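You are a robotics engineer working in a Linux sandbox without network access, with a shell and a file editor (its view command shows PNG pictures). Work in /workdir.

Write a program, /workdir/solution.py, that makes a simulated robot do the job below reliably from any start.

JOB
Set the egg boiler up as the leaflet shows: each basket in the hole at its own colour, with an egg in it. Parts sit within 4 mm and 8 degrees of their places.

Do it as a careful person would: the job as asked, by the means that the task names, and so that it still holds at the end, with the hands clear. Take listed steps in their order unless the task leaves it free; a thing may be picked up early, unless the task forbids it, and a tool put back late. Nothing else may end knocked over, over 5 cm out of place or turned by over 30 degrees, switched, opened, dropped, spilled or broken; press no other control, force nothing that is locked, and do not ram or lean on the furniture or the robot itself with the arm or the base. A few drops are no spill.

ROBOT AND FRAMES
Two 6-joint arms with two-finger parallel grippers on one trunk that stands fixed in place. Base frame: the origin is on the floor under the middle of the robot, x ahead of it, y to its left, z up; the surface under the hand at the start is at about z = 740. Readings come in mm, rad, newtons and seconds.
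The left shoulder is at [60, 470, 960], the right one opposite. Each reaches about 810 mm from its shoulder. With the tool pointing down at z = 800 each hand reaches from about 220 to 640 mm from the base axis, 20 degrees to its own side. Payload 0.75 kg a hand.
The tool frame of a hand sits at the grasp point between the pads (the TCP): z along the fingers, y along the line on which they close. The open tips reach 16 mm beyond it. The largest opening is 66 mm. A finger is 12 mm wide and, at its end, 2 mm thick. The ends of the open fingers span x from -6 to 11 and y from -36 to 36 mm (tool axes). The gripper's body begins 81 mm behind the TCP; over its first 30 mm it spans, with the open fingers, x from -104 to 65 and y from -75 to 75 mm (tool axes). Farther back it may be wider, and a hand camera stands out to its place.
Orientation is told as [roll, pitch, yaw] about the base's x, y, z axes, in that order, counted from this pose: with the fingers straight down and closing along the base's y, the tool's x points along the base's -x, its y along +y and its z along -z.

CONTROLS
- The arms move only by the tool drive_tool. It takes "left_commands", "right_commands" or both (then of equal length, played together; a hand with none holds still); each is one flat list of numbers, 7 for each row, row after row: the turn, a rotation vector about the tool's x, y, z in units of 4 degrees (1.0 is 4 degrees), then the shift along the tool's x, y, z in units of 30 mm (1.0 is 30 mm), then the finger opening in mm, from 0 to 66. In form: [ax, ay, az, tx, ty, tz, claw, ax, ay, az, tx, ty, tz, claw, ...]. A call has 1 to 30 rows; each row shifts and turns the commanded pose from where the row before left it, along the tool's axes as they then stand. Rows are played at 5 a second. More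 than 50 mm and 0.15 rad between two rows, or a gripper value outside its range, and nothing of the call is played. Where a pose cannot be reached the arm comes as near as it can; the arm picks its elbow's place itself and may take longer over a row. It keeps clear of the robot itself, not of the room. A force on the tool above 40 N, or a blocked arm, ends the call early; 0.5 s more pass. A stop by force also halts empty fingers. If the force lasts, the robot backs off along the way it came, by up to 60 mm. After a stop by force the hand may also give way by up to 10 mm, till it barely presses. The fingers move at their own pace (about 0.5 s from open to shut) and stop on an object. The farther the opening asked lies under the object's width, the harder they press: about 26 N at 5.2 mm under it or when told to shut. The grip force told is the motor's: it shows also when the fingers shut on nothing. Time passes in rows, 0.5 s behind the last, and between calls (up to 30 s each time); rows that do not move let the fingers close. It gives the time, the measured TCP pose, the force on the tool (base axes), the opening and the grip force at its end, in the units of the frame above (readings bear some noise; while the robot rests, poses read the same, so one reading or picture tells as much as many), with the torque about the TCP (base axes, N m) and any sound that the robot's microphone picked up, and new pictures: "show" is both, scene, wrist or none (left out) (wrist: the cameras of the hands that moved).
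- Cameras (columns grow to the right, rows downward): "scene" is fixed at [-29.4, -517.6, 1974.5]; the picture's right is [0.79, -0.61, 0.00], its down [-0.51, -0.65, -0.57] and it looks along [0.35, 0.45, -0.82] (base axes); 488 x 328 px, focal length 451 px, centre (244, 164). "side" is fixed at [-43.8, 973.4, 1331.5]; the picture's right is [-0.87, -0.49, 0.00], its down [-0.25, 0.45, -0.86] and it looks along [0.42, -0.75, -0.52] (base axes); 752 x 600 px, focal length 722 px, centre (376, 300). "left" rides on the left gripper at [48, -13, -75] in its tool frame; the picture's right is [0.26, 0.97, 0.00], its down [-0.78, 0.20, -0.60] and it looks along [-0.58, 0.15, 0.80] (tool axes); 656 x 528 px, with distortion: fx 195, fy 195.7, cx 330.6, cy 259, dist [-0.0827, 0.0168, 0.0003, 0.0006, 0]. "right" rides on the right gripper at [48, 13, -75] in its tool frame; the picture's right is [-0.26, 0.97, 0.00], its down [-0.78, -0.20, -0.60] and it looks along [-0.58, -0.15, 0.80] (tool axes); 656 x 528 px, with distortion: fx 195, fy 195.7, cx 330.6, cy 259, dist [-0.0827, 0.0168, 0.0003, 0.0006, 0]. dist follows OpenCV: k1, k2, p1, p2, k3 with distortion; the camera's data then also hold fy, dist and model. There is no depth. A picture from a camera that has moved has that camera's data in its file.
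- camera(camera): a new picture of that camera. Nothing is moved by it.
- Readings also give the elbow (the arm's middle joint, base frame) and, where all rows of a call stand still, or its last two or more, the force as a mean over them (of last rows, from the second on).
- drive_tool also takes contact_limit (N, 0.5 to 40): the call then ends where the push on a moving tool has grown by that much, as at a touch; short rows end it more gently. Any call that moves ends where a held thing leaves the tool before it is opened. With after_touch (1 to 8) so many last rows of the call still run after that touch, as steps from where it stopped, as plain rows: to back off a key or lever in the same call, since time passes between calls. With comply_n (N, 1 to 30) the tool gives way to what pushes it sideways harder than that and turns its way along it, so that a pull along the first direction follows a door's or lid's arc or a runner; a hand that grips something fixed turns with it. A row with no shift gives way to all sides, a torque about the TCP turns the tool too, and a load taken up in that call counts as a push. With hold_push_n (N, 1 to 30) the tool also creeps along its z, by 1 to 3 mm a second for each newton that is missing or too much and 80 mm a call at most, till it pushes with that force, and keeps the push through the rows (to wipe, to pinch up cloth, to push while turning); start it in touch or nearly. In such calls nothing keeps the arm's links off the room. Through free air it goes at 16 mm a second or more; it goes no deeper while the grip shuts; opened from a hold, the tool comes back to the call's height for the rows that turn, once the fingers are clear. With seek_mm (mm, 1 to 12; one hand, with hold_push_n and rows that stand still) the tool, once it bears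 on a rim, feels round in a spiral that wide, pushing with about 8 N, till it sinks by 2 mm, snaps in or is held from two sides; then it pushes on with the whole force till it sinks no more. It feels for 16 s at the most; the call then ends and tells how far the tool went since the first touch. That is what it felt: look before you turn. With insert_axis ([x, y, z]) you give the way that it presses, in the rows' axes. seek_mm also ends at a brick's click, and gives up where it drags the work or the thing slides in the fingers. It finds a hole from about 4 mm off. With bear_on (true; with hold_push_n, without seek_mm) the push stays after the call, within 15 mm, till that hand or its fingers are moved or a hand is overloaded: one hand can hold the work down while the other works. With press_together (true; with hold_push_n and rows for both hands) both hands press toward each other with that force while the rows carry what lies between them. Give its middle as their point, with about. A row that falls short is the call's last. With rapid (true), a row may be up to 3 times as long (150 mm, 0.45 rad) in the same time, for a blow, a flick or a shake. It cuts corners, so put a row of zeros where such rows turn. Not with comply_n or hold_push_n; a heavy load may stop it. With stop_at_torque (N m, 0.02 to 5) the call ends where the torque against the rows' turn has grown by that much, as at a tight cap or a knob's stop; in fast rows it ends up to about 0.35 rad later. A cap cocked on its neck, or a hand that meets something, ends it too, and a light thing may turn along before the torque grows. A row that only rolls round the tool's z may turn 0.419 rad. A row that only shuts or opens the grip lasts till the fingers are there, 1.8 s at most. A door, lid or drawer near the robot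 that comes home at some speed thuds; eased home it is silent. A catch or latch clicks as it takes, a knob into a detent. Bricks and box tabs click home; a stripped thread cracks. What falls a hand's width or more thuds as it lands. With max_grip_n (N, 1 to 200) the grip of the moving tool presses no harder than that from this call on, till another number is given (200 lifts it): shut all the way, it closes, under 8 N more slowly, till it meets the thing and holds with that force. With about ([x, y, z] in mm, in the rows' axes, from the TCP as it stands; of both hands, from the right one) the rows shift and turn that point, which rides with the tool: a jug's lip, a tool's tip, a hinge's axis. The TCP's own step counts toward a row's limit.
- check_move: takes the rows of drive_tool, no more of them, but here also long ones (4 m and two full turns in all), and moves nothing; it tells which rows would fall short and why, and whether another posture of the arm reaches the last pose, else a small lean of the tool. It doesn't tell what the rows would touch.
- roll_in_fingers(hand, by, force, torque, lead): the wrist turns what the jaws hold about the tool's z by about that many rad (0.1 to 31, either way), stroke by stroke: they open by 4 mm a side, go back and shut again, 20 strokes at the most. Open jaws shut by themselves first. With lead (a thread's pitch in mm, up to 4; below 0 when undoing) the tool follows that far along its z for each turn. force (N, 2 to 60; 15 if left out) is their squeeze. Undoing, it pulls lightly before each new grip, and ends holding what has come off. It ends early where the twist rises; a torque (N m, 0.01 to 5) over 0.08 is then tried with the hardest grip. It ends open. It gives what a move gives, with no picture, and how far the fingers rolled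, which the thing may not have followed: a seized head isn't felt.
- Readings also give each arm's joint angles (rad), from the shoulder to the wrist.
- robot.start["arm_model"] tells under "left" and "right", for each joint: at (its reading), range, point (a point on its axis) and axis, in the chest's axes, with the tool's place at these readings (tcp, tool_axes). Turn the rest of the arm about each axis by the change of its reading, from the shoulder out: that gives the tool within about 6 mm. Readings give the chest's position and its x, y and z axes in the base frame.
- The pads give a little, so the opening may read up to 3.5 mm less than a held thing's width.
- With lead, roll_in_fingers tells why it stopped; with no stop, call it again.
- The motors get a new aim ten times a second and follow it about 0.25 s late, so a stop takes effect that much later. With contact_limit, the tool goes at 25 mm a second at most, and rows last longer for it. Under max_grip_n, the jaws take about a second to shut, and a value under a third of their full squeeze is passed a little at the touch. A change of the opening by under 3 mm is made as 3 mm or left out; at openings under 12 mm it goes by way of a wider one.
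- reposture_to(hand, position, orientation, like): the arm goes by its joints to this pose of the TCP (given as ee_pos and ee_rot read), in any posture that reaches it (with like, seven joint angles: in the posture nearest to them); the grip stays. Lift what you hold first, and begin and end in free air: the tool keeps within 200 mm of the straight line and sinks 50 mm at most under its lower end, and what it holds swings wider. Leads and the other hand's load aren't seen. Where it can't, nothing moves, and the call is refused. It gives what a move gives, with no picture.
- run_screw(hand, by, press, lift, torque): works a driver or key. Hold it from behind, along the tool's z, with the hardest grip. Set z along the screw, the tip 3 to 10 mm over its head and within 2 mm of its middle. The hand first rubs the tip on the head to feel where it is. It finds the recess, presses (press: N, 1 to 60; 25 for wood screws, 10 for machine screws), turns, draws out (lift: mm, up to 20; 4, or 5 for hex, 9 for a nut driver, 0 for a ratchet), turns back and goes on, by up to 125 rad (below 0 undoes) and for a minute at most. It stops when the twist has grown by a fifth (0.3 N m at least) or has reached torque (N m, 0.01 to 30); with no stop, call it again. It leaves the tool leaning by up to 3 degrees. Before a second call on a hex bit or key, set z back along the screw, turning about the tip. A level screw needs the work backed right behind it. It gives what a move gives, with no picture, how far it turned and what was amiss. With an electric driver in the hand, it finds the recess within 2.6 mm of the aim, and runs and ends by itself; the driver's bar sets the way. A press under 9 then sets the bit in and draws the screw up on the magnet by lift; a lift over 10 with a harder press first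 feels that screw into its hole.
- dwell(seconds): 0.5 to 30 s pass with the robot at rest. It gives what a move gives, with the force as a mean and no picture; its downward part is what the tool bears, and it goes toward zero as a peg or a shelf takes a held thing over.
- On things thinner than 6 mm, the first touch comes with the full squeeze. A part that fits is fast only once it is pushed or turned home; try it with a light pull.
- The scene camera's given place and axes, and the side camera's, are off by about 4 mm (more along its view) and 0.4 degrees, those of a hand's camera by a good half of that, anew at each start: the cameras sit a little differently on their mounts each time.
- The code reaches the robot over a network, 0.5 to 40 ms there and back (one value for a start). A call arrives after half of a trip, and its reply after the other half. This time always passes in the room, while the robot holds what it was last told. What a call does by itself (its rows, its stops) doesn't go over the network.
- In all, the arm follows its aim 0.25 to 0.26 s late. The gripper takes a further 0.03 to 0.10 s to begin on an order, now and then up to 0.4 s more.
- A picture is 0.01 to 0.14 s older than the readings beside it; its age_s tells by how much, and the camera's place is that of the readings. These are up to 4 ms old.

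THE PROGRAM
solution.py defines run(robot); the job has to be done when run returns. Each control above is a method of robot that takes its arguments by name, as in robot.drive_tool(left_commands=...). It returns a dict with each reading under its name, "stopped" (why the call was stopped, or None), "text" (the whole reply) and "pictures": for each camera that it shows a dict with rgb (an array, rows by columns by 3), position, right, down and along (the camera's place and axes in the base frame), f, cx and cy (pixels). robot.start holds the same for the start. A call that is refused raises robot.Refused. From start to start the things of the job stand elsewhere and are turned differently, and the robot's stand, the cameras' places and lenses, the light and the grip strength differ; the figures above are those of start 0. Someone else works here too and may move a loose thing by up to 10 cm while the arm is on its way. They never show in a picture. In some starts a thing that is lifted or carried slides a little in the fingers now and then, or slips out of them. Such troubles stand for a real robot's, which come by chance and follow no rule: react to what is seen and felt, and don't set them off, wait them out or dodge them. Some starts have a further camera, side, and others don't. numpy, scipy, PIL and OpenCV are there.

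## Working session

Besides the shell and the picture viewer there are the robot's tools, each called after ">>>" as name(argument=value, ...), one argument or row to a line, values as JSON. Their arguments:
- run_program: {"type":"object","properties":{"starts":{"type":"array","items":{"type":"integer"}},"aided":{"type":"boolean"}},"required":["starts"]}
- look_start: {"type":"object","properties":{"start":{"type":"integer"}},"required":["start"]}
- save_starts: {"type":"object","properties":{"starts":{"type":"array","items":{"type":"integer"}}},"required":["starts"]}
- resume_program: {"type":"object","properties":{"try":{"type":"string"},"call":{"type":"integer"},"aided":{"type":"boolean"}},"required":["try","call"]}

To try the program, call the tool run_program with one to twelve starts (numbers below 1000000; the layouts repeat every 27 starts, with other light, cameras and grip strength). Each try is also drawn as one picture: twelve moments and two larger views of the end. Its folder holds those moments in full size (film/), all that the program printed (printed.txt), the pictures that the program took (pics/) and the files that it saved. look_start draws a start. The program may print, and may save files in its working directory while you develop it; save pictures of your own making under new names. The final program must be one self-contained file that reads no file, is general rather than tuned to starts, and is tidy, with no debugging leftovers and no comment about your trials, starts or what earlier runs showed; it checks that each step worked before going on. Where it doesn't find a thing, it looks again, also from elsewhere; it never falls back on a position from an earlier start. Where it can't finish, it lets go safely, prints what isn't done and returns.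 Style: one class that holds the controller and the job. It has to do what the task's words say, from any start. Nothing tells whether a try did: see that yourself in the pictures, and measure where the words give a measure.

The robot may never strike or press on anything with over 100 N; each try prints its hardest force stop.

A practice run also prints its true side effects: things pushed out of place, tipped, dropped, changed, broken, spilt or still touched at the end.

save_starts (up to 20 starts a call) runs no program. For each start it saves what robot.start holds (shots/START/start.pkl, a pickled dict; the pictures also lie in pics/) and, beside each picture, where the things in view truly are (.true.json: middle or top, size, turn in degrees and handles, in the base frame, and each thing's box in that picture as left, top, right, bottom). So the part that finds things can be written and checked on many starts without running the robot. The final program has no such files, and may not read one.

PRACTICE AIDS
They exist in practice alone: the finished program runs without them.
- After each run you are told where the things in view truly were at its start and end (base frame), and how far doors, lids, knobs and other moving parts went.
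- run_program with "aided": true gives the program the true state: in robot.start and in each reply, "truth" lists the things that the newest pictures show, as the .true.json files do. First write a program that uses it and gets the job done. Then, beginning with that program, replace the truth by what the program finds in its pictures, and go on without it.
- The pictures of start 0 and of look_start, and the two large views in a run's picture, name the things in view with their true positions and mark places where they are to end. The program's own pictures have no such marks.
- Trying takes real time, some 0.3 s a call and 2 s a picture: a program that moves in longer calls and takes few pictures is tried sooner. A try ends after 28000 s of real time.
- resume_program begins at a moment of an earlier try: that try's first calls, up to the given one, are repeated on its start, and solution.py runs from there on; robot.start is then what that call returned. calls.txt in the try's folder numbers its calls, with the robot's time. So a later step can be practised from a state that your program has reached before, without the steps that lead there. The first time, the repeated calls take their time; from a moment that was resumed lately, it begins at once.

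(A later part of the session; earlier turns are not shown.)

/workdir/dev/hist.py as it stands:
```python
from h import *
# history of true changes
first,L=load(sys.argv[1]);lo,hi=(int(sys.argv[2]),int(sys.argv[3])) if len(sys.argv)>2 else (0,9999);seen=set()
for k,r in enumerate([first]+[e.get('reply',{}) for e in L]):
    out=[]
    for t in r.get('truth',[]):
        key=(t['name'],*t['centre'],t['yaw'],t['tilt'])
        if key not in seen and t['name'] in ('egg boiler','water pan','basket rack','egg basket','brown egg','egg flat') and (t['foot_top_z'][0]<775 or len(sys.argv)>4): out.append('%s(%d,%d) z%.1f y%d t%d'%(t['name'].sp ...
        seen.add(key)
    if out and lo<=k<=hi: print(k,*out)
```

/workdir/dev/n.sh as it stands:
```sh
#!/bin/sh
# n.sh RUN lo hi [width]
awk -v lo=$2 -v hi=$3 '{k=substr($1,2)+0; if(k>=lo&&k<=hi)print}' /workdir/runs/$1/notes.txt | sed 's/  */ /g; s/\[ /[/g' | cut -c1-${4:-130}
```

>>> run_program(
  starts=[166,169,167,179,180,183,186,187,188,174,175,176],
  aided=true,
)

```text
start 166: the program ran to its end; ended at 1271 s after 1002 calls; force stops 2, the hardest at 40 N; side effects: none; picture: runs/023_start166/film.png
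truly, at the start (base frame, mm): egg boiler middle [524.0, 40.0, 774.0], turned 4.0 degrees; water pan middle [688.0, 402.0, 775.0], turned 132.0 degrees; basket rack middle [382.0, 307.0, 786.0], turned 67.0 degrees; egg basket middle [318.0, -91.0, 791.0], turned -96.0 degrees; egg basket middle [426.0, -274.0, 791.0], turned 171.0 degrees; egg basket middle [319.0, 126.0, 791.0], turned -85.0 degrees; egg basket middle [312.0, -285.0, 791.0], turned -23.0 degrees; egg basket middle [329.0, 43.0, 791.0], turned -137.0 degrees; egg basket middle [413.0, -144.0, 791.0], turned 17.0 degrees; brown egg middle [517.0, -174.0, 772.0], turned -90.0 degrees; brown egg middle [517.0, -240.0, 772.0], turned -90.0 degrees; brown egg middle [582.0, -400.0, 768.0], turned -140.0 degrees; brown egg middle [652.0, -149.0, 768.0], turned -107.0 degrees; brown egg middle [712.0, -250.0, 768.0], turned 5.0 degrees; brown egg middle [659.0, -357.0, 768.0], turned -111.0 degrees; egg flat middle [550.0, -240.0, 749.0], turned -90.0 degrees
truly, at the end (base frame, mm): egg boiler middle [524.0, 40.0, 774.0], turned 4.0 degrees; water pan middle [522.0, 41.0, 795.0], turned -176.0 degrees; basket rack middle [523.0, 40.0, 810.0], turned -176.0 degrees; egg basket middle [458.0, 74.0, 815.0], turned 2.0 degrees; egg basket middle [521.0, 78.0, 815.0], turned 3.0 degrees; egg basket middle [582.0, 84.0, 815.0], turned 8.0 degrees; egg basket middle [464.0, -5.0, 815.0], turned -177.0 degrees; egg basket middle [527.0, 2.0, 815.0], turned -175.0 degrees; egg basket middle [589.0, 5.0, 815.0], turned -175.0 degrees; brown egg middle [458.0, 70.0, 796.0], turned 4.0 degrees; brown egg middle [584.0, 79.0, 796.0], turned -107.0 degrees; brown egg middle [522.0, 73.0, 796.0], turned -164.0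 degrees; brown egg middle [463.0, 0.0, 796.0], turned -40.0 degrees; brown egg middle [589.0, 10.0, 796.0], turned 154.0 degrees; brown egg middle [526.0, 7.0, 796.0], turned -26.0 degrees

start 169: the program ran to its end; ended at 1075 s after 866 calls; force stops 0; side effects: none; picture: runs/023_start169/film.png
truly, at the start (base frame, mm): egg boiler middle [539.0, 152.0, 774.0], turned -96.0 degrees; water pan middle [567.0, 452.0, 775.0], turned 84.0 degrees; basket rack middle [371.0, 413.0, 786.0], turned 101.0 degrees; egg basket middle [380.0, 66.0, 791.0], turned -92.0 degrees; egg basket middle [330.0, -162.0, 791.0], turned -56.0 degrees; egg basket middle [302.0, 236.0, 791.0], turned -94.0 degrees; egg basket middle [372.0, -315.0, 791.0], turned 6.0 degrees; egg basket middle [344.0, 154.0, 791.0], turned 175.0 degrees; egg basket middle [349.0, -78.0, 791.0], turned -83.0 degrees; brown egg middle [493.0, -27.0, 768.0], turned 159.0 degrees; brown egg middle [506.0, -137.0, 772.0], turned -87.0 degrees; brown egg middle [471.0, -267.0, 768.0], turned -160.0 degrees; brown egg middle [614.0, -65.0, 768.0], turned -67.0 degrees; brown egg middle [572.0, -133.0, 772.0], turned -87.0 degrees; brown egg middle [656.0, -178.0, 768.0], turned -30.0 degrees; egg flat middle [539.0, -135.0, 749.0], turned -87.0 degrees
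truly, at the end (base frame, mm): egg boiler middle [539.0, 152.0, 774.0], turned -96.0 degrees; water pan middle [539.0, 151.0, 795.0], turned 84.0 degrees; basket rack middle [539.0, 153.0, 810.0], turned -96.0 degrees; egg basket middle [584.0, 211.0, 815.0], turned -96.0 degrees; egg basket middle [577.0, 148.0, 815.0], turned -97.0 degrees; egg basket middle [571.0, 85.0, 815.0], turned -97.0 degrees; egg basket middle [508.0, 220.0, 815.0], turned 84.0 degrees; egg basket middle [500.0, 156.0, 815.0], turned 84.0 degrees; egg basket middle [493.0, 94.0, 815.0], turned 85.0 degrees; brown egg middle [579.0, 213.0, 796.0], turned -39.0 degrees; brown egg middle [565.0, 87.0, 796.0], turned 78.0 degrees; brown egg middle [571.0, 148.0, 796.0], turned -43.0 degrees; brown egg middle [513.0, 219.0, 796.0], turned -98.0 degrees; brown egg middle [496.0, 94.0, 796.0], turned -46.0 degrees; brown egg middle [504.0, 155.0, 796.0], turned -135.0 degrees

start 167: the program ran to its end; ended at 1250 s after 984 calls; force stops 0; side effects: none; picture: runs/023_start167/film.png
truly, at the start (base frame, mm): egg boiler middle [448.0, 185.0, 774.0], turned -90.0 degrees; water pan middle [501.0, 455.0, 775.0], turned -93.0 degrees; basket rack middle [302.0, 519.0, 786.0], turned -94.0 degrees; egg basket middle [295.0, 102.0, 791.0], turned 50.0 degrees; egg basket middle [329.0, -101.0, 791.0], turned -91.0 degrees; egg basket middle [305.0, 362.0, 791.0], turned -84.0 degrees; egg basket middle [302.0, -227.0, 791.0], turned 26.0 degrees; egg basket middle [279.0, 200.0, 791.0], turned -90.0 degrees; egg basket middle [343.0, 0.0, 791.0], turned 144.0 degrees; brown egg middle [438.0, 35.0, 764.0], turned -157.0 degrees; brown egg middle [467.0, -90.0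, 772.0], turned -90.0 degrees; brown egg middle [474.0, -243.0, 768.0], turned 27.0 degrees; brown egg middle [533.0, -24.0, 772.0], turned -90.0 degrees; brown egg middle [651.0, -61.0, 768.0], turned -147.0 degrees; brown egg middle [603.0, -157.0, 768.0], turned 174.0 degrees; egg flat middle [500.0, -90.0, 749.0], turned -90.0 degrees
truly, at the end (base frame, mm): egg boiler middle [448.0, 185.0, 774.0], turned -90.0 degrees; water pan middle [448.0, 185.0, 795.0], turned -89.0 degrees; basket rack middle [448.0, 185.0, 810.0], turned -90.0 degrees; egg basket middle [487.0, 249.0, 815.0], turned -90.0 degrees; egg basket middle [487.0, 186.0, 815.0], turned -90.0 degrees; egg basket middle [487.0, 123.0, 815.0], turned -90.0 degrees; egg basket middle [410.0, 248.0, 815.0], turned 91.0 degrees; egg basket middle [410.0, 185.0, 815.0], turned 90.0 degrees; egg basket middle [410.0, 124.0, 815.0], turned 89.0 degrees; brown egg middle [482.0, 249.0, 796.0], turned 23.0 degrees; brown egg middle [414.0, 249.0, 796.0], turned -125.0 degrees; brown egg middle [415.0, 124.0, 796.0], turned 146.0 degrees; brown egg middle [482.0, 123.0, 796.0], turned 20.0 degrees; brown egg middle [415.0, 186.0, 796.0], turned 11.0 degrees; brown egg middle [481.0, 186.0, 796.0], turned -116.0 degrees

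start 179: the program ran to its end; ended at 924 s after 805 calls; force stops 0; side effects: none; picture: runs/023_start179/film.png
truly, at the start (base frame, mm): egg boiler middle [535.0, 342.0, 774.0], turned -84.0 degrees; water pan middle [588.0, 618.0, 775.0], turned -102.0 degrees; basket rack middle [381.0, 682.0, 786.0], turned -102.0 degrees; egg basket middle [358.0, 267.0, 791.0], turned -90.0 degrees; egg basket middle [400.0, 67.0, 791.0], turned 87.0 degrees; egg basket middle [367.0, 483.0, 791.0], turned -113.0 degrees; egg basket middle [408.0, -173.0, 791.0], turned -119.0 degrees; egg basket middle [322.0, 387.0, 791.0], turned -17.0 degrees; egg basket middle [330.0, 172.0, 791.0], turned 30.0 degrees; brown egg middle [512.0, 132.0, 772.0], turned -93.0 degrees; brown egg middle [509.0, 67.0, 772.0], turned -93.0 degrees; brown egg middle [396.0, -36.0, 768.0], turned 113.0 degrees; brown egg middle [682.0, 157.0, 768.0], turned 171.0 degrees; brown egg middle [701.0, 85.0, 768.0], turned 86.0 degrees; brown egg middle [642.0, -115.0, 768.0], turned 56.0 degrees; egg flat middle [542.0, 65.0, 749.0], turned -93.0 degrees
truly, at the end (base frame, mm): egg boiler middle [535.0, 342.0, 774.0], turned -84.0 degrees; water pan middle [536.0, 344.0, 795.0], turned -84.0 degrees; basket rack middle [536.0, 342.0, 810.0], turned -84.0 degrees; egg basket middle [568.0, 408.0, 815.0], turned -82.0 degrees; egg basket middle [575.0, 346.0, 815.0], turned -83.0 degrees; egg basket middle [582.0, 283.0, 815.0], turned -83.0 degrees; egg basket middle [491.0, 400.0, 815.0], turned 97.0 degrees; egg basket middle [498.0, 337.0, 815.0], turned 97.0 degrees; egg basket middle [505.0, 276.0, 815.0], turned 98.0 degrees; brown egg middle [564.0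, 406.0, 796.0], turned 19.0 degrees; brown egg middle [578.0, 282.0, 796.0], turned -25.0 degrees; brown egg middle [496.0, 400.0, 796.0], turned -9.0 degrees; brown egg middle [510.0, 276.0, 796.0], turned 140.0 degrees; brown egg middle [572.0, 345.0, 796.0], turned 127.0 degrees; brown egg middle [503.0, 337.0, 796.0], turned 81.0 degrees; paddle wheel middle [381.0, -655.0, 760.0], turned -90.0 degrees

start 180: the program ran to its end; ended at 1101 s after 848 calls; force stops 0; side effects: none; picture: runs/023_start180/film.png
truly, at the start (base frame, mm): egg boiler middle [543.0, 299.0, 774.0], turned -95.0 degrees; water pan middle [645.0, 636.0, 775.0], turned -90.0 degrees; basket rack middle [373.0, 647.0, 786.0], turned 86.0 degrees; egg basket middle [357.0, 182.0, 791.0], turned -110.0 degrees; egg basket middle [355.0, 0.0, 791.0], turned 111.0 degrees; egg basket middle [329.0, 449.0, 791.0], turned 43.0 degrees; egg basket middle [398.0, -177.0, 791.0], turned 42.0 degrees; egg basket middle [326.0, 335.0, 791.0], turned -61.0 degrees; egg basket middle [368.0, 93.0, 791.0], turned -77.0 degrees; brown egg middle [442.0, 95.0, 761.0], turned 62.0 degrees; brown egg middle [430.0, -12.0, 761.0], turned 86.0 degrees; brown egg middle [442.0, -127.0, 761.0], turned 99.0 degrees; brown egg middle [615.0, 119.0, 768.0], turned 10.0 degrees; brown egg middle [579.0, -23.0, 772.0], turned -89.0 degrees; brown egg middle [664.0, -49.0, 768.0], turned 20.0 degrees; egg flat middle [546.0, -24.0, 749.0], turned -89.0 degrees
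truly, at the end (base frame, mm): egg boiler middle [543.0, 299.0, 774.0], turned -95.0 degrees; water pan middle [543.0, 301.0, 795.0], turned -96.0 degrees; basket rack middle [543.0, 300.0, 810.0], turned 85.0 degrees; egg basket middle [588.0, 359.0, 815.0], turned -95.0 degrees; egg basket middle [582.0, 296.0, 815.0], turned -98.0 degrees; egg basket middle [576.0, 235.0, 815.0], turned -95.0 degrees; egg basket middle [509.0, 366.0, 815.0], turned 86.0 degrees; egg basket middle [505.0, 303.0, 815.0], turned 86.0 degrees; egg basket middle [498.0, 240.0, 815.0], turned 86.0 degrees; brown egg middle [583.0, 359.0, 796.0], turned -86.0 degrees; brown egg middle [571.0, 234.0, 796.0], turned 162.0 degrees; brown egg middle [503.0, 240.0, 796.0], turned -16.0 degrees; brown egg middle [513.0, 367.0, 796.0], turned -155.0 degrees; brown egg middle [577.0, 297.0, 796.0], turned 57.0 degrees; brown egg middle [509.0, 303.0, 796.0], turned -83.0 degrees

start 183: the program ran to its end; ended at 1143 s after 896 calls; force stops 0; side effects: none; picture: runs/023_start183/film.png
truly, at the start (base frame, mm): egg boiler middle [475.0, 67.0, 774.0], turned -93.0 degrees; water pan middle [561.0, 480.0, 775.0], turned 121.0 degrees; basket rack middle [324.0, 391.0, 786.0], turned -93.0 degrees; egg basket middle [277.0, 1.0, 791.0], turned 4.0 degrees; egg basket middle [358.0, -248.0, 791.0], turned -64.0 degrees; egg basket middle [302.0, 164.0, 791.0], turned 93.0 degrees; egg basket middle [406.0, -386.0, 791.0], turned 93.0 degrees; egg basket middle [293.0, 83.0, 791.0], turned -104.0 degrees; egg basket middle [328.0, -139.0, 791.0], turned -58.0 degrees; brown egg middle [454.0, -127.0, 772.0], turned -90.0 degrees; brown egg middle [454.0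, -193.0, 772.0], turned -90.0 degrees; brown egg middle [454.0, -259.0, 772.0], turned -90.0 degrees; brown egg middle [520.0, -127.0, 772.0], turned -90.0 degrees; brown egg middle [602.0, -215.0, 768.0], turned 157.0 degrees; brown egg middle [559.0, -401.0, 768.0], turned -171.0 degrees; egg flat middle [487.0, -193.0, 749.0], turned -90.0 degrees
truly, at the end (base frame, mm): egg boiler middle [475.0, 67.0, 774.0], turned -93.0 degrees; water pan middle [476.0, 66.0, 795.0], turned 87.0 degrees; basket rack middle [475.0, 66.0, 810.0], turned 87.0 degrees; egg basket middle [517.0, 126.0, 815.0], turned -92.0 degrees; egg basket middle [514.0, 65.0, 815.0], turned -93.0 degrees; egg basket middle [511.0, 1.0, 815.0], turned -92.0 degrees; egg basket middle [439.0, 131.0, 815.0], turned 87.0 degrees; egg basket middle [437.0, 69.0, 815.0], turned 87.0 degrees; egg basket middle [433.0, 6.0, 815.0], turned 86.0 degrees; brown egg middle [513.0, 125.0, 796.0], turned 144.0 degrees; brown egg middle [445.0, 131.0, 796.0], turned -144.0 degrees; brown egg middle [437.0, 5.0, 796.0], turned -65.0 degrees; brown egg middle [507.0, 1.0, 796.0], turned -11.0 degrees; brown egg middle [510.0, 66.0, 796.0], turned -123.0 degrees; brown egg middle [442.0, 69.0, 796.0], turned 163.0 degrees

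start 186: the program ran to its end; ended at 1007 s after 817 calls; force stops 0; side effects: none; picture: runs/023_start186/film.png
truly, at the start (base frame, mm): egg boiler middle [530.0, 259.0, 774.0], turned -92.0 degrees; water pan middle [628.0, 632.0, 775.0], turned -157.0 degrees; basket rack middle [415.0, 520.0, 786.0], turned -88.0 degrees; egg basket middle [335.0, 118.0, 791.0], turned -78.0 degrees; egg basket middle [336.0, 10.0, 791.0], turned -90.0 degrees; egg basket middle [357.0, 342.0, 791.0], turned -66.0 degrees; egg basket middle [431.0, -242.0, 791.0], turned -36.0 degrees; egg basket middle [330.0, 225.0, 791.0], turned -114.0 degrees; egg basket middle [424.0, 56.0, 791.0], turned 96.0 degrees; brown egg middle [517.0, 26.0, 772.0], turned -90.0 degrees; brown egg middle [517.0, -40.0, 772.0], turned -90.0 degrees; brown egg middle [546.0, -193.0, 768.0], turned 104.0 degrees; brown egg middle [583.0, 26.0, 772.0], turned -90.0 degrees; brown egg middle [648.0, -58.0, 768.0], turned 0.0 degrees; brown egg middle [627.0, -244.0, 768.0], turned -161.0 degrees; egg flat middle [550.0, -40.0, 749.0], turned -90.0 degrees
truly, at the end (base frame, mm): egg boiler middle [530.0, 259.0, 774.0], turned -92.0 degrees; water pan middle [528.0, 261.0, 795.0], turned -92.0 degrees; basket rack middle [531.0, 260.0, 810.0], turned -92.0 degrees; egg basket middle [571.0, 321.0, 815.0], turned -91.0 degrees; egg basket middle [570.0, 257.0, 815.0], turned -94.0 degrees; egg basket middle [568.0, 195.0, 815.0], turned -89.0 degrees; egg basket middle [494.0, 325.0, 815.0], turned 88.0 degrees; egg basket middle [492.0, 261.0, 815.0], turned 87.0 degrees; egg basket middle [489.0, 198.0, 815.0], turned 88.0 degrees; brown egg middle [566.0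, 320.0, 796.0], turned -30.0 degrees; brown egg middle [564.0, 195.0, 796.0], turned 43.0 degrees; brown egg middle [565.0, 258.0, 796.0], turned -95.0 degrees; brown egg middle [497.0, 324.0, 796.0], turned 147.0 degrees; brown egg middle [494.0, 198.0, 796.0], turned -60.0 degrees; brown egg middle [496.0, 261.0, 796.0], turned 107.0 degrees

start 187: the program ran to its end; ended at 942 s after 763 calls; force stops 0; side effects: none; picture: runs/023_start187/film.png
truly, at the start (base frame, mm): egg boiler middle [553.0, 221.0, 774.0], turned -89.0 degrees; water pan middle [548.0, 563.0, 775.0], turned 89.0 degrees; basket rack middle [379.0, 571.0, 786.0], turned -98.0 degrees; egg basket middle [354.0, 114.0, 791.0], turned -172.0 degrees; egg basket middle [364.0, -58.0, 791.0], turned -88.0 degrees; egg basket middle [430.0, 401.0, 791.0], turned 126.0 degrees; egg basket middle [373.0, -159.0, 791.0], turned 121.0 degrees; egg basket middle [336.0, 231.0, 791.0], turned -81.0 degrees; egg basket middle [326.0, 36.0, 791.0], turned -88.0 degrees; brown egg middle [517.0, 27.0, 772.0], turned -83.0 degrees; brown egg middle [526.0, -38.0, 772.0], turned -83.0 degrees; brown egg middle [565.0, -260.0, 768.0], turned 107.0 degrees; brown egg middle [583.0, 36.0, 772.0], turned -83.0 degrees; brown egg middle [591.0, -29.0, 772.0], turned -83.0 degrees; brown egg middle [721.0, -129.0, 768.0], turned -39.0 degrees; egg flat middle [559.0, -34.0, 749.0], turned -83.0 degrees
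truly, at the end (base frame, mm): egg boiler middle [553.0, 221.0, 774.0], turned -89.0 degrees; water pan middle [553.0, 222.0, 795.0], turned 92.0 degrees; basket rack middle [554.0, 221.0, 810.0], turned -89.0 degrees; egg basket middle [591.0, 285.0, 815.0], turned -89.0 degrees; egg basket middle [592.0, 220.0, 815.0], turned -90.0 degrees; egg basket middle [593.0, 157.0, 815.0], turned -89.0 degrees; egg basket middle [514.0, 283.0, 815.0], turned 91.0 degrees; egg basket middle [516.0, 220.0, 815.0], turned 92.0 degrees; egg basket middle [516.0, 158.0, 815.0], turned 92.0 degrees; brown egg middle [587.0, 284.0, 796.0], turned 14.0 degrees; brown egg middle [519.0, 284.0, 796.0], turned 126.0 degrees; brown egg middle [587.0, 221.0, 796.0], turned -53.0 degrees; brown egg middle [588.0, 158.0, 796.0], turned -67.0 degrees; brown egg middle [521.0, 159.0, 796.0], turned -163.0 degrees; brown egg middle [521.0, 220.0, 796.0], turned -125.0 degrees

start 188: the program ran to its end; ended at 1053 s after 864 calls; force stops 0; side effects: none; picture: runs/023_start188/film.png
truly, at the start (base frame, mm): egg boiler middle [479.0, 152.0, 774.0], turned -82.0 degrees; water pan middle [566.0, 509.0, 775.0], turned -28.0 degrees; basket rack middle [348.0, 470.0, 786.0], turned 90.0 degrees; egg basket middle [291.0, 42.0, 791.0], turned 103.0 degrees; egg basket middle [374.0, -148.0, 791.0], turned -95.0 degrees; egg basket middle [309.0, 301.0, 791.0], turned -77.0 degrees; egg basket middle [323.0, -274.0, 791.0], turned -10.0 degrees; egg basket middle [279.0, 201.0, 791.0], turned -91.0 degrees; egg basket middle [323.0, -45.0, 791.0], turned -170.0 degrees; brown egg middle [427.0, -61.0, 768.0], turned -168.0 degrees; brown egg middle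 [476.0, -122.0, 772.0], turned -88.0 degrees; brown egg middle [454.0, -283.0, 768.0], turned 14.0 degrees; brown egg middle [540.0, -54.0, 772.0], turned -88.0 degrees; brown egg middle [542.0, -120.0, 772.0], turned -88.0 degrees; brown egg middle [692.0, -240.0, 768.0], turned 27.0 degrees; egg flat middle [509.0, -121.0, 749.0], turned -88.0 degrees
truly, at the end (base frame, mm): egg boiler middle [479.0, 152.0, 774.0], turned -82.0 degrees; water pan middle [480.0, 152.0, 795.0], turned -82.0 degrees; basket rack middle [480.0, 151.0, 810.0], turned 98.0 degrees; egg basket middle [509.0, 219.0, 815.0], turned -81.0 degrees; egg basket middle [519.0, 156.0, 815.0], turned -83.0 degrees; egg basket middle [526.0, 93.0, 815.0], turned -83.0 degrees; egg basket middle [433.0, 209.0, 815.0], turned 97.0 degrees; egg basket middle [442.0, 146.0, 815.0], turned 96.0 degrees; egg basket middle [450.0, 83.0, 815.0], turned 98.0 degrees; brown egg middle [504.0, 218.0, 796.0], turned -122.0 degrees; brown egg middle [438.0, 209.0, 796.0], turned -116.0 degrees; brown egg middle [514.0, 156.0, 796.0], turned -81.0 degrees; brown egg middle [522.0, 93.0, 796.0], turned 44.0 degrees; brown egg middle [455.0, 85.0, 796.0], turned -83.0 degrees; brown egg middle [446.0, 147.0, 796.0], turned -51.0 degrees

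start 174: the program ran to its end; ended at 1115 s after 900 calls; force stops 0; side effects: none; picture: runs/023_start174/film.png
truly, at the start (base frame, mm): egg boiler middle [548.0, 162.0, 774.0], turned -103.0 degrees; water pan middle [641.0, 494.0, 775.0], turned 12.0 degrees; basket rack middle [347.0, 445.0, 786.0], turned -94.0 degrees; egg basket middle [365.0, 15.0, 791.0], turned -107.0 degrees; egg basket middle [394.0, -148.0, 791.0], turned -89.0 degrees; egg basket middle [364.0, 283.0, 791.0], turned -74.0 degrees; egg basket middle [345.0, -231.0, 791.0], turned -87.0 degrees; egg basket middle [330.0, 136.0, 791.0], turned 34.0 degrees; egg basket middle [391.0, -74.0, 791.0], turned -84.0 degrees; brown egg middle [462.0, -36.0, 768.0], turned 83.0 degrees; brown egg middle [517.0, -140.0, 772.0], turned -90.0 degrees; brown egg middle [467.0, -238.0, 768.0], turned -155.0 degrees; brown egg middle [654.0, -104.0, 768.0], turned 176.0 degrees; brown egg middle [583.0, -140.0, 772.0], turned -90.0 degrees; brown egg middle [545.0, -287.0, 768.0], turned -152.0 degrees; egg flat middle [550.0, -140.0, 749.0], turned -90.0 degrees
truly, at the end (base frame, mm): egg boiler middle [548.0, 162.0, 774.0], turned -103.0 degrees; water pan middle [550.0, 163.0, 795.0], turned 77.0 degrees; basket rack middle [548.0, 163.0, 810.0], turned 77.0 degrees; egg basket middle [600.0, 216.0, 815.0], turned -104.0 degrees; egg basket middle [586.0, 155.0, 815.0], turned -101.0 degrees; egg basket middle [573.0, 92.0, 815.0], turned -103.0 degrees; egg basket middle [524.0, 232.0, 815.0], turned 78.0 degrees; egg basket middle [510.0, 171.0, 815.0], turned 77.0 degrees; egg basket middle [497.0, 110.0, 815.0], turned 79.0 degrees; brown egg middle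 [597.0, 217.0, 796.0], turned 159.0 degrees; brown egg middle [568.0, 92.0, 796.0], turned -32.0 degrees; brown egg middle [502.0, 110.0, 796.0], turned -154.0 degrees; brown egg middle [582.0, 156.0, 796.0], turned -145.0 degrees; brown egg middle [529.0, 231.0, 796.0], turned 177.0 degrees; brown egg middle [515.0, 170.0, 796.0], turned 177.0 degrees

start 175: the program ran to its end; ended at 1284 s after 1013 calls; force stops 0; side effects: none; picture: runs/023_start175/film.png
truly, at the start (base frame, mm): egg boiler middle [535.0, 208.0, 774.0], turned 173.0 degrees; water pan middle [533.0, 497.0, 775.0], turned 90.0 degrees; basket rack middle [359.0, 555.0, 786.0], turned -86.0 degrees; egg basket middle [327.0, 129.0, 791.0], turned 127.0 degrees; egg basket middle [352.0, -36.0, 791.0], turned -98.0 degrees; egg basket middle [379.0, 377.0, 791.0], turned -106.0 degrees; egg basket middle [332.0, -118.0, 791.0], turned -76.0 degrees; egg basket middle [332.0, 214.0, 791.0], turned -88.0 degrees; egg basket middle [413.0, 46.0, 791.0], turned -86.0 degrees; brown egg middle [503.0, 20.0, 772.0], turned -86.0 degrees; brown egg middle [507.0, -46.0, 772.0], turned -86.0 degrees; brown egg middle [434.0, -132.0, 768.0], turned -140.0 degrees; brown egg middle [569.0, 24.0, 772.0], turned -86.0 degrees; brown egg middle [670.0, -73.0, 768.0], turned 82.0 degrees; brown egg middle [619.0, -173.0, 768.0], turned 14.0 degrees; paddle wheel middle [381.0, -755.0, 760.0], turned -90.0 degrees
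truly, at the end (base frame, mm): egg boiler middle [535.0, 208.0, 774.0], turned 173.0 degrees; water pan middle [537.0, 209.0, 795.0], turned -6.0 degrees; basket rack middle [535.0, 209.0, 810.0], turned 174.0 degrees; egg basket middle [593.0, 164.0, 815.0], turned 171.0 degrees; egg basket middle [530.0, 170.0, 815.0], turned 173.0 degrees; egg basket middle [468.0, 177.0, 815.0], turned 175.0 degrees; egg basket middle [602.0, 241.0, 815.0], turned -7.0 degrees; egg basket middle [540.0, 247.0, 815.0], turned -6.0 degrees; egg basket middle [477.0, 254.0, 815.0], turned -7.0 degrees; brown egg middle [530.0, 175.0, 796.0], turned -17.0 degrees; brown egg middle [594.0, 169.0, 796.0], turned 45.0 degrees; brown egg middle [469.0, 182.0, 796.0], turned -168.0 degrees; brown egg middle [540.0, 242.0, 796.0], turned 151.0 degrees; brown egg middle [602.0, 237.0, 796.0], turned -49.0 degrees; brown egg middle [475.0, 249.0, 796.0], turned -165.0 degrees

start 176: the program ran to its end; ended at 832 s after 702 calls; force stops 0; side effects: none; picture: runs/023_start176/film.png
truly, at the start (base frame, mm): egg boiler middle [478.0, 307.0, 774.0], turned -90.0 degrees; water pan middle [579.0, 658.0, 775.0], turned 85.0 degrees; basket rack middle [336.0, 576.0, 786.0], turned -78.0 degrees; egg basket middle [298.0, 136.0, 791.0], turned -143.0 degrees; egg basket middle [335.0, -19.0, 791.0], turned -60.0 degrees; egg basket middle [297.0, 386.0, 791.0], turned -116.0 degrees; egg basket middle [324.0, -146.0, 791.0], turned 113.0 degrees; egg basket middle [294.0, 252.0, 791.0], turned 13.0 degrees; egg basket middle [377.0, 107.0, 791.0], turned 0.0 degrees; brown egg middle [467.0, 76.0, 772.0], turned -90.0 degrees; brown egg middle [467.0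, 10.0, 772.0], turned -90.0 degrees; brown egg middle [500.0, -173.0, 768.0], turned -45.0 degrees; brown egg middle [600.0, 83.0, 768.0], turned 103.0 degrees; brown egg middle [533.0, 10.0, 772.0], turned -90.0 degrees; brown egg middle [637.0, -31.0, 768.0], turned 38.0 degrees; egg flat middle [500.0, 10.0, 749.0], turned -90.0 degrees
truly, at the end (base frame, mm): egg boiler middle [478.0, 307.0, 774.0], turned -90.0 degrees; water pan middle [478.0, 306.0, 795.0], turned 90.0 degrees; basket rack middle [479.0, 307.0, 810.0], turned -90.0 degrees; egg basket middle [519.0, 369.0, 815.0], turned -92.0 degrees; egg basket middle [517.0, 307.0, 815.0], turned -89.0 degrees; egg basket middle [517.0, 244.0, 815.0], turned -91.0 degrees; egg basket middle [440.0, 370.0, 815.0], turned 89.0 degrees; egg basket middle [441.0, 308.0, 815.0], turned 90.0 degrees; egg basket middle [440.0, 245.0, 815.0], turned 88.0 degrees; brown egg middle [514.0, 369.0, 796.0], turned -50.0 degrees; brown egg middle [513.0, 244.0, 796.0], turned -85.0 degrees; brown egg middle [445.0, 308.0, 796.0], turned -145.0 degrees; brown egg middle [445.0, 246.0, 796.0], turned -18.0 degrees; brown egg middle [445.0, 370.0, 796.0], turned 74.0 degrees; brown egg middle [512.0, 308.0, 796.0], turned 102.0 degrees
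```

```bash
cd /workdir && export OMP_NUM_THREADS=1 OPENBLAS_NUM_THREADS=1 && cat dev/fin.py | head -30; python3 dev/fin.py 023 166,169,167,179,180,183,186,187,188,174,175,176 2>&1 | cut -c1-220
```

```text
from h import *
from d1 import NM
# final true state in the boiler frame
for st in sys.argv[2].split(','):
    f,L=load(sys.argv[1]+'_start'+st);got={}
    for e in L[::-1][:60]:
        tr=e.get('reply',{}).get('truth',[]);b=[t for t in tr if t['name']=='egg boiler']
        if not b or e['call']!='camera': continue
        b=b[0];B=standing(*b['centre'][:2],b['yaw']*DEG,0)
        for t in tr:
            kind={v:n for n,v in NM.items()}.get(t['name']);p=spot(inverse(B),t['centre'])
            if kind not in GRASPS or abs(p[0])>110 or abs(p[1])>80: continue
            n=min(SEATS,key=lambda n:np.linalg.norm(p[:2]-np.multiply(SEATS[n],(63,34))))
            home=np.multiply(SEATS[n],(63,39 if kind=='basket' else 34))*(kind in('egg','basket'))
            got.setdefault((kind,n*(kind in('egg','basket'))),[np.linalg.norm(p[:2]-home),abs((t['yaw']-b['yaw']+90)%180-90)*(kind!='egg'),t['tilt'],abs(p[2]-dict(pan=795,rack=810,basket=815,egg=796)[kind])])
    print(st,len(got),*['%s %.1fmm y%d t%d z%d |'%(k,*np.max([v for (a,n),v in got.items() if a==k] or [[99]*4],0)) for k in GRASPS])
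166 14 pan 2.2mm y0 t0 z0 | rack 1.0mm y0 t0 z0 | basket 2.2mm y4 t0 z0 | egg 1.8mm y0 t1 z0 |
169 14 pan 1.0mm y0 t0 z0 | rack 1.0mm y0 t0 z0 | basket 1.7mm y1 t0 z0 | egg 2.8mm y0 t1 z0 |
167 14 pan 0.0mm y1 t0 z0 | rack 0.0mm y0 t0 z0 | basket 2.2mm y1 t0 z0 | egg 2.2mm y0 t0 z0 |
179 14 pan 2.2mm y0 t0 z0 | rack 1.0mm y0 t0 z0 | basket 2.3mm y2 t0 z0 | egg 3.2mm y0 t2 z0 |
180 14 pan 2.0mm y1 t0 z0 | rack 1.0mm y0 t0 z0 | basket 2.2mm y3 t0 z0 | egg 2.8mm y0 t2 z0 |
183 14 pan 1.4mm y0 t0 z0 | rack 1.0mm y0 t0 z0 | basket 1.9mm y1 t0 z0 | egg 3.2mm y0 t0 z0 |
186 14 pan 2.8mm y0 t0 z0 | rack 1.4mm y0 t0 z0 | basket 1.8mm y3 t0 z0 | egg 2.2mm y0 t1 z0 |
187 14 pan 1.0mm y1 t0 z0 | rack 1.0mm y0 t0 z0 | basket 2.0mm y1 t0 z0 | egg 2.0mm y0 t0 z0 |
188 14 pan 1.0mm y0 t0 z0 | rack 1.4mm y0 t0 z0 | basket 2.1mm y2 t0 z0 | egg 1.6mm y0 t0 z0 |
174 14 pan 2.2mm y0 t0 z0 | rack 1.0mm y0 t0 z0 | basket 1.8mm y2 t0 z0 | egg 2.2mm y0 t1 z0 |
175 14 pan 2.2mm y1 t0 z0 | rack 1.0mm y1 t0 z0 | basket 2.4mm y2 t0 z0 | egg 2.9mm y0 t0 z0 |
176 14 pan 1.0mm y0 t0 z0 | rack 1.0mm y0 t0 z0 | basket 2.2mm y2 t0 z0 | egg 2.2mm y0 t1 z0 |
```

```bash
cd /workdir && for s in 166 169 167 179 180 183 186 187 188 174 175 176; do echo "== $s"; grep "SETBACK\|CRASH\|SOUND\|REFUSED" runs/023_start$s/notes.txt | cut -c1-130; done
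```

```text
== 166
[49 96] SETBACK stopped in row 6 (left hand): the force on the tool passed its limit at 40 N (the readings are from after the stop
[50 98] SETBACK stopped in row 6 (left hand): the force on the tool passed its limit at 40 N (the readings are from after the stop
[63 116] SETBACK it does not go in
[69 124] SETBACK the place has changed
[315 390] SETBACK it does not go in
== 169
== 167
[644 797] SETBACK stopped in row 4 (left hand): the held thing left the tool; the commanded pose is now the measured one
[799 1004] SETBACK stopped in row 7 (right hand): the held thing left the tool; the commanded pose is now the measured one
== 179
[50 95] SETBACK stopped in row 4 (left hand): the held thing left the tool; the commanded pose is now the measured one
[463 533] SETBACK stopped in row 4 (left hand): the held thing left the tool; the commanded pose is now the measured one
== 180
== 183
[72 119] SETBACK rack does not show as expected
[308 412] SETBACK it does not go in
== 186
== 187
== 188
== 174
[34 81] SETBACK pan does not show as expected
== 175
[383 444] SOUND heard thud
[383 449] SETBACK stopped in row 12 (left hand): the held thing left the tool; the commanded pose is now the measured one
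[488 602] SETBACK egg 4 does not show as expected
[513 655] SETBACK stopped in row 4 (right hand): the held thing left the tool; the commanded pose is now the measured one
== 176
[59 103] SETBACK the place has changed
[73 118] SETBACK it does not go in
[530 613] SETBACK egg 4 does not show as expected
```

```bash
cd /workdir && dev/n.sh 023_start166 30 95 210 | grep -v "guess" | cut -c1-215 | head -90
```

```text
[31 43] look right boil:82/0.80 red:74/0.83 yell:54/0.81 gree:5/0.36 blue:66/0.81 purp:56/0.81
[31 43] found egg 1 [579.3 -402.4 740.3] -4.24 0.01 70.41 0.85
[31 43] found egg 2 [514.8 -241.5 743.5] -0.55 0.04 77.22 0.83
[31 43] found egg 3 [656.7 -359.9 739.9] -6.27 0.00 72.36 0.84
[31 43] found egg 4 [710.3 -252.4 739.9] -6.26 0.00 76.47 0.83
[31 43] found egg 5 [650.5 -150.5 739.8] 6.15 0.00 63.87 0.85
[31 43] found egg 6 [515. -175.5 743.3] -6.50 0.03 62.15 0.84
[31 43] found flat [547.7 -241.6 740.2] 89.86 0.41 576.76 0.76
[31 43] found white [323.7 46.4 740.2] -136.16 0.22 344.55 0.75
[31 43] found leaflet [813.8 15.7 741.5] -95.56 1.18 589.95 0.79
[31 43] route pan boiler left 5.63 3 [398.3 20.4 0.1 51.8]
[34 80] look left boil:43/0.73 pan:109/0.62 rack:48/0.72 gree:45/0.65
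[36 82] look left boil:33/0.75 pan:93/0.62 rack:33/0.76 gree:48/0.67
[37 84] hop l z815 err [-1. -0.5 -3. ] [-0.1 0.4 -0.1] trim [-0.4 1.4 -3.5]
[38 84] look left boil:24/0.72 pan:81/0.61 rack:31/0.74 gree:48/0.69
[39 85] hop l z805 err [-2. 1.3 -0.5] [-0.1 0.7 -0.1] trim [1. 1.5 -0.4]
[40 86] hop l z798 err [0.2 0.9 -3.8] [-0.2 0.1 -0. ] trim [2.1 0.2 0. ]
[41 86] look left boil:8/0.69 pan:77/0.61 rack:18/0.66 gree:38/0.71
[41 86] bottom [-0.4 0.9 1. ] -3.78 [2.1 0.2 0. ] [5.5, -1.4, 0.3]
[42 88] width 2.80 33.00 [0.7 0.4 1.3 0.1 -0.2 -0. ]
[43 88] look left boil:8/0.61 pan:62/0.58 rack:27/0.69 gree:38/0.70
[44 89] hop l z746 err [0.8 0.2 0.6] [-0.2 -0.2 -0. ] trim [-0.3 -0.4 0.5]
[45 90] hop l z752 err [-1.7 0.1 -4.5] [-0.2 0.4 -0.1] trim [-0.7 -0.8 0. ]
[46 92] hop l z764 err [-3.4 -0.2 -5.1] [-0.2 1. -0.2] trim [0.6 -0.8 3.8]
[48 94] look left boil:44/0.72 pan:67/0.59 rack:52/0.73 gree:46/0.69
[48 94] place 2.77 boiler [0. 0. 20.] slide 1.94
[49 96] STOP clock: 96.0left_ee_pos: [625.3, 356.8, 847.1]left_ee_rot: [-0.022, -0.066, 2.302]left_ft_force: [-8.1, 2.2, -3.6]left_torque: [-0.17, 0.03, 0.01]left_gripper_width: 2.8left_grasp_force: 33.1left_jo
[49 96] SETBACK stopped in row 6 (left hand): the force on the tool passed its limit at 40 N (the readings are from after the stop); the commanded pose is now the measured one
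[49 96] route pan boiler left 5.70 3 [393.4 16.5 4.1 51. ]
[49 96] place 2.77 boiler [0. 0. 20.] slide 1.94
[50 98] STOP clock: 98.3left_ee_pos: [613.1, 358.7, 858.4]left_ee_rot: [-0.009, -0.084, 2.306]left_ft_force: [2.1, -0.5, -2.7]left_torque: [-0.11, 0.29, 0.0]left_gripper_width: 2.8left_grasp_force: 33.2left_joi
[50 98] SETBACK stopped in row 6 (left hand): the force on the tool passed its limit at 40 N (the readings are from after the stop); the commanded pose is now the measured one
[50 98] route pan boiler left 5.66 3 [389.8 27.5 5.1 50.9]
[50 98] place 2.77 boiler [0. 0. 20.] slide 1.94
[53 106] look left boil:42/0.77 pan:66/0.66 rack:153/0.72
[55 108] look left boil:40/0.81 pan:66/0.65 rack:144/0.70 egg4:4/0.83
[57 110] look left boil:43/0.82 pan:67/0.66 rack:128/0.67 egg4:3/0.85
[59 112] look left boil:38/0.82 pan:67/0.39 rack:95/0.68 egg4:4/0.23
[60 114] hop l z785 err [-1.5 -2.3 0.9] [-0.8 -0.4 -1. ] trim [-0.4 1.6 -5.2]
[61 115] hop l z780 err [-1.7 -2.5 2.9] [-0.6 -0.9 -1.4] trim [0.4 2.5 -5.7]
[62 116] hop l z777 err [-1.2 -1.9 5.8] [-0.4 -1. -1.4] trim [1.3 4. -8.3]
[63 116] look left boil:36/0.82 pan:66/0.37 rack:86/0.70 egg4:5/0.13
[63 116] bottom [-0.7 -2.1 21.3] 8.74 [1.3 4. -8.3] [-13.1, 8.1, 10.8]
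[63 116] SETBACK it does not go in
[64 117] hop l z789 err [0.6 -0. -5.3] [0.1 -0.2 0.1] trim [1.7 4.5 -13.3]
[65 118] hop l z795 err [-1.6 2. -8.5] [0.7 0.3 0.3] trim [0.9 4.3 -7.7]
[66 120] hop l z807 err [-0.3 2.6 -1.2] [0.8 0.5 0.7] trim [1.8 2.6 0.2]
[67 122] route pan boiler left 2.90 3 [2.5 53.2 0.4 0.8]
[67 122] place 2.70 boiler [0. 0. 20.] slide 1.60
[69 124] slid pan 0.36 0.60 0.09 0.17 [-14.8 2.1 1.1 -2.1 -13.9 -0.2]
[69 124] look left boil:43/0.80 pan:81/0.60 rack:161/0.72
[69 124] SETBACK the place has changed
[70 126] hop l z840 err [1.2 -1. 0.1] [-0.1 -0.1 -0. ] trim [0.8 -1. -0.6]
[71 127] hop l z846 err [-0.6 0.4 -8. ] [0.2 0.3 -0. ] trim [-0.3 -0. -0.6]
[72 129] hop l z858 err [-2.1 1.4 -0.9] [-0.3 -0.4 -0. ] trim [-0.2 0. 6. ]
[73 131] route pan boiler left 2.93 3 [16.3 120.3 16.3 1.2]
[73 131] place 5.48 None [450. 550. 740.] slide 0.00
[75 137] look left pan:81/0.62
[77 138] look left pan:81/0.63
[78 140] hop l z759 err [0.4 -0.4 -0.5] [0.1 -0.2 0.3] trim [1.4 -1.4 -0.6]
[79 141] hop l z753 err [-0.6 -0.7 0.3] [0.2 -0.2 0.4] trim [1.5 -1. 0. ]
[80 141] look left pan:81/0.63
[81 142] hop l z747 err [0. -0.2 -0.7] [0.3 -0.3 0.3] trim [2.4 -0.4 -0.2]
[82 143] hop l z740 err [0.3 -0.4 2.7] [0.3 -0.4 0.4] trim [2. -0.5 0.5]
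[83 144] hop l z738 err [-1.1 -1.1 2.6] [0.1 -0. 0.3] trim [1.8 -0.2 -2. ]
[84 145] hop l z738 err [-1.1 -1.1 2.6] [0.1 -0. 0.3] trim [2.7 0.4 -4.4]
[85 146] hop l z738 err [-0.9 -0.8 2.1] [0.3 -0. 0.2] trim [3.2 0.9 -6.7]
[86 146] hop l z738 err [-0.6 -0.4 2. ] [0.4 -0.1 0.2] trim [3.3 1.2 -8.9]
[87 146] look left pan:82/0.62
[87 146] bottom [0.9 0.2 -0.2] 8.68 [3.3 1.2 -8.9] [-9.2, -2.4, 23.2]
[89 148] look left pan:84/0.56
[90 149] hop l z796 err [1.5 -0.4 6.3] [0.1 -0.3 -0. ] trim [2.3 1. 5.2]
[91 150] hop l z802 err [1.2 0. 1. ] [0.4 -0.3 -0. ] trim [1.1 1.2 -1.1]
[92 151] hop l z814 err [0.2 -0.4 -1.9] [0.4 -0.3 -0.2] trim [0.4 0.8 -2. ]
[94 152] look left pan:127/0.61
[94 152] released pan [450.4 550.1 740. ] [515.6 21. 0.5 26.6] 0.61
[94 152] route pan boiler left 2.76 3 [515.6 21. 0.5 26.6]
```

```bash
cd /workdir && export OMP_NUM_THREADS=1 OPENBLAS_NUM_THREADS=1 && python3 dev/hist.py 023_start166 40 100 | tail -n +2 | cut -c1-160 | head -40
```

```text
45 pan(686,402) z740.0 y132 t3
46 pan(684,401) z747.0 y132 t5
49 pan(675,405) z769.0 y132 t5
58 pan(531,37) z774.0 y4 t10
60 pan(531,38) z764.0 y3 t13
61 pan(531,38) z759.0 y3 t14
64 pan(532,39) z759.0 y3 t14
65 pan(531,41) z760.0 y3 t14
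76 pan(455,548) z761.0 y30 t2
78 pan(454,548) z755.0 y30 t2
79 pan(453,547) z749.0 y30 t2
81 pan(454,548) z743.0 y30 t2
82 pan(454,548) z740.0 y30 t2
83 pan(453,547) z740.0 y30 t0
```

```bash
cd /workdir && export OMP_NUM_THREADS=1 OPENBLAS_NUM_THREADS=1 && dev/n.sh 023_start166 296 345 170 | grep -v "guess" | cut -c1-150 | head -60; python3 dev/hist.py 023_start166 296 345 | tail -n +2 | cut -c1-130 | head -30
```

```text
[296 370] hop l z753 err [-0.5 1.6 -0.9] [0.5 0.2 0.2] trim [-0.2 -0.1 -0.7]
[297 372] hop l z765 err [0.9 -1.1 -0.5] [0.3 0.1 0.3] trim [0. -0.9 0.2]
[299 373] look left boil:59/0.79 yell:55/0.72 gree:83/0.76 blue:71/0.71 purp:75/0.64 whit:69/0.77
[299 373] place 0.24 rack [-0.1 -34.1 -0.6] slide 0.00
[301 377] slid yellow 0.63 0.75 0.26 0.35 [-3.5 -1.4 2.7 1.1 -1.4 0.2]
[301 377] look left boil:153/0.69 pan:75/0.57 rack:160/0.47 yell:52/0.75 purp:10/0.74 egg1:23/0.82 egg2:15/0.84 egg3:27/0.82 egg4:35/0.75 egg5:25/0.83
[303 380] look left boil:144/0.71 pan:74/0.61 rack:168/0.51 yell:52/0.75 purp:3/0.82 egg1:26/0.79 egg2:16/0.83 egg3:20/0.78 egg4:25/0.72 egg5:28/0.82 
[305 382] look left boil:124/0.71 pan:73/0.66 rack:173/0.51 red:5/0.81 yell:52/0.76 egg1:29/0.79 egg2:17/0.84 egg3:16/0.72 egg4:20/0.73 egg5:30/0.81 e
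[307 383] look left boil:93/0.76 pan:72/0.72 rack:171/0.56 red:12/0.83 yell:52/0.76 egg1:18/0.77 egg2:18/0.83 egg3:6/0.61 egg4:9/0.52 egg5:36/0.80 egg
[309 385] look left boil:88/0.77 pan:72/0.71 rack:170/0.57 red:9/0.82 yell:53/0.74 egg1:13/0.71 egg2:19/0.84 egg5:39/0.80 egg6:23/0.77 flat:146/0.66 w
[310 386] hop l z784 err [-0.3 0. -1.8] [-0. 0.4 0. ] trim [-1.1 -0.7 -5.1]
[311 388] hop l z776 err [-0.7 0.9 -1.1] [0.1 0.4 -0. ] trim [-1. -0.2 -3.3]
[312 388] look left boil:80/0.78 pan:72/0.69 rack:157/0.56 red:11/0.85 yell:48/0.73 egg1:7/0.73 egg2:20/0.84 egg5:33/0.79 egg6:25/0.76 flat:142/0.65 w
[313 389] hop l z769 err [-0.3 -1.3 4.2] [-0.1 0. -0.1] trim [-0.5 -0.9 -2.2]
[314 390] hop l z768 err [0.7 -0.8 5.3] [-0.1 -0.3 -0.2] trim [-0.2 0.3 -6.2]
[315 390] look left boil:79/0.78 pan:71/0.67 rack:165/0.53 red:10/0.85 yell:48/0.73 egg1:7/0.71 egg2:21/0.84 egg5:33/0.79 egg6:25/0.76 flat:139/0.64 w
[315 390] bottom [-0.9 -0.4 9.2] 8.41 [-0.2 0.3 -6.2] [-1.9, 1.2, 14.6]
[315 390] SETBACK it does not go in
[316 391] hop l z779 err [0.1 -0.2 -6.3] [-0. -0. -0.1] trim [-0.5 0.3 -11. ]
[317 393] hop l z785 err [-1.6 1.9 -7.3] [0.5 0.4 0. ] trim [-0.7 0.6 -4.4]
[318 394] hop l z797 err [-2.2 0.4 -0.6] [0.2 0.5 -0.2] trim [0. -0.3 2.4]
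[319 397] route yellow rack left 0.66 12 [4.1 122.1 0.7 0.4]
[319 397] place 0.25 rack [0.7 -34.5 -0.7] slide 0.00
[321 399] look left boil:145/0.69 pan:73/0.63 rack:143/0.45 yell:52/0.78 purp:4/0.78 egg1:20/0.78 egg2:14/0.83 egg3:25/0.83 egg4:29/0.76 egg5:22/0.83 
[323 402] look left boil:147/0.71 pan:73/0.64 rack:166/0.51 yell:53/0.75 egg1:26/0.79 egg2:16/0.84 egg3:20/0.81 egg4:26/0.71 egg5:27/0.83 egg6:20/0.79
[325 403] look left boil:125/0.72 pan:73/0.68 rack:184/0.56 red:7/0.85 yell:53/0.74 egg1:26/0.80 egg2:17/0.84 egg3:15/0.75 egg4:18/0.73 egg5:32/0.82 e
[327 405] look left boil:91/0.77 pan:72/0.70 rack:165/0.57 red:9/0.85 yell:53/0.75 egg1:15/0.77 egg2:19/0.84 egg4:5/0.47 egg5:38/0.80 egg6:24/0.77 fla
[328 407] hop l z785 err [0.8 0.5 -2. ] [-0. 0.3 0.3] trim [-1.6 -0.6 -3.7]
[329 408] hop l z777 err [0.3 -0.2 0.8] [-0.2 0.3 0.1] trim [-1.6 -0.2 -1.8]
[330 408] look left boil:83/0.78 pan:80/0.63 rack:159/0.54 red:7/0.87 yell:49/0.73 egg1:12/0.69 egg2:20/0.84 egg5:41/0.80 egg6:24/0.76 flat:143/0.64 w
[331 409] hop l z772 err [-0.2 -0.3 0.7] [-0.4 0.2 -0.1] trim [-1.4 -0.2 -2.4]
[332 410] hop l z767 err [0. -0.6 1.4] [-0.3 0.2 -0.1] trim [-0.8 -0.3 -2.9]
[333 410] look left boil:74/0.77 pan:79/0.60 rack:165/0.54 red:10/0.86 yell:48/0.74 egg1:6/0.67 egg2:20/0.84 egg5:26/0.80 egg6:26/0.76 flat:126/0.63 w
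[334 411] hop l z764 err [-0.6 -0.6 -0.5] [-0.4 0.3 -0.1] trim [-1.1 0.2 -4.3]
[335 411] look left boil:72/0.76 pan:62/0.65 rack:168/0.55 red:11/0.86 yell:48/0.78 egg1:4/0.65 egg2:21/0.84 egg5:21/0.81 egg6:26/0.76 flat:122/0.63 w
[335 411] bottom [-0.7 -0.6 -0.3] -0.47 [-1.1 0.2 -4.3] [1.7, -1.1, 1.9]
[337 412] look left boil:70/0.75 pan:77/0.66 rack:192/0.59 red:37/0.80 yell:53/0.76 gree:9/0.76 egg2:22/0.85 egg5:17/0.82 egg6:26/0.76 flat:120/0.63 w
[338 414] hop l z857 err [1. -0.1 0.5] [-0.4 -0.2 -0. ] trim [-0.6 0. -1.2]
[339 415] hop l z863 err [-0.6 0.6 0.1] [-0.6 -0.2 -0. ] trim [-1.4 0.6 -1.7]
[340 416] hop l z875 err [-1.3 -0.3 -2.2] [-0.5 0.2 -0.2] trim [-0.5 0.5 -1.7]
[342 418] look left boil:119/0.72 pan:81/0.70 rack:195/0.57 red:43/0.82 yell:59/0.71 gree:7/0.75 egg1:21/0.76 egg2:18/0.84 egg3:11/0.70 egg4:14/0.70 e
[342 418] released yellow [520.8 72.1 763.5] [1.2 0.4 1. 1.3] 0.71
[342 418] route green rack left 1.03 12 [273.5 24.7 0.8 89.2]
[344 423] look left boil:145/0.78 pan:53/0.52 rack:44/0.51 red:27/0.77 yell:27/0.74 gree:88/0.61 purp:25/0.68 egg1:3/0.84 egg2:3/0.68 flat:9/0.61 whit
297 basket(305,-56) z763.0 y-15 t0
313 basket(522,78) z774.0 y4 t2
314 basket(459,74) z764.0 y2 t0 basket(522,77) z773.0 y3 t2
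316 basket(522,78) z773.0 y3 t2
331 basket(522,78) z773.0 y4 t2
332 basket(522,78) z768.0 y4 t2
334 basket(522,78) z764.0 y4 t2
336 basket(523,77) z764.0 y3 t0
```

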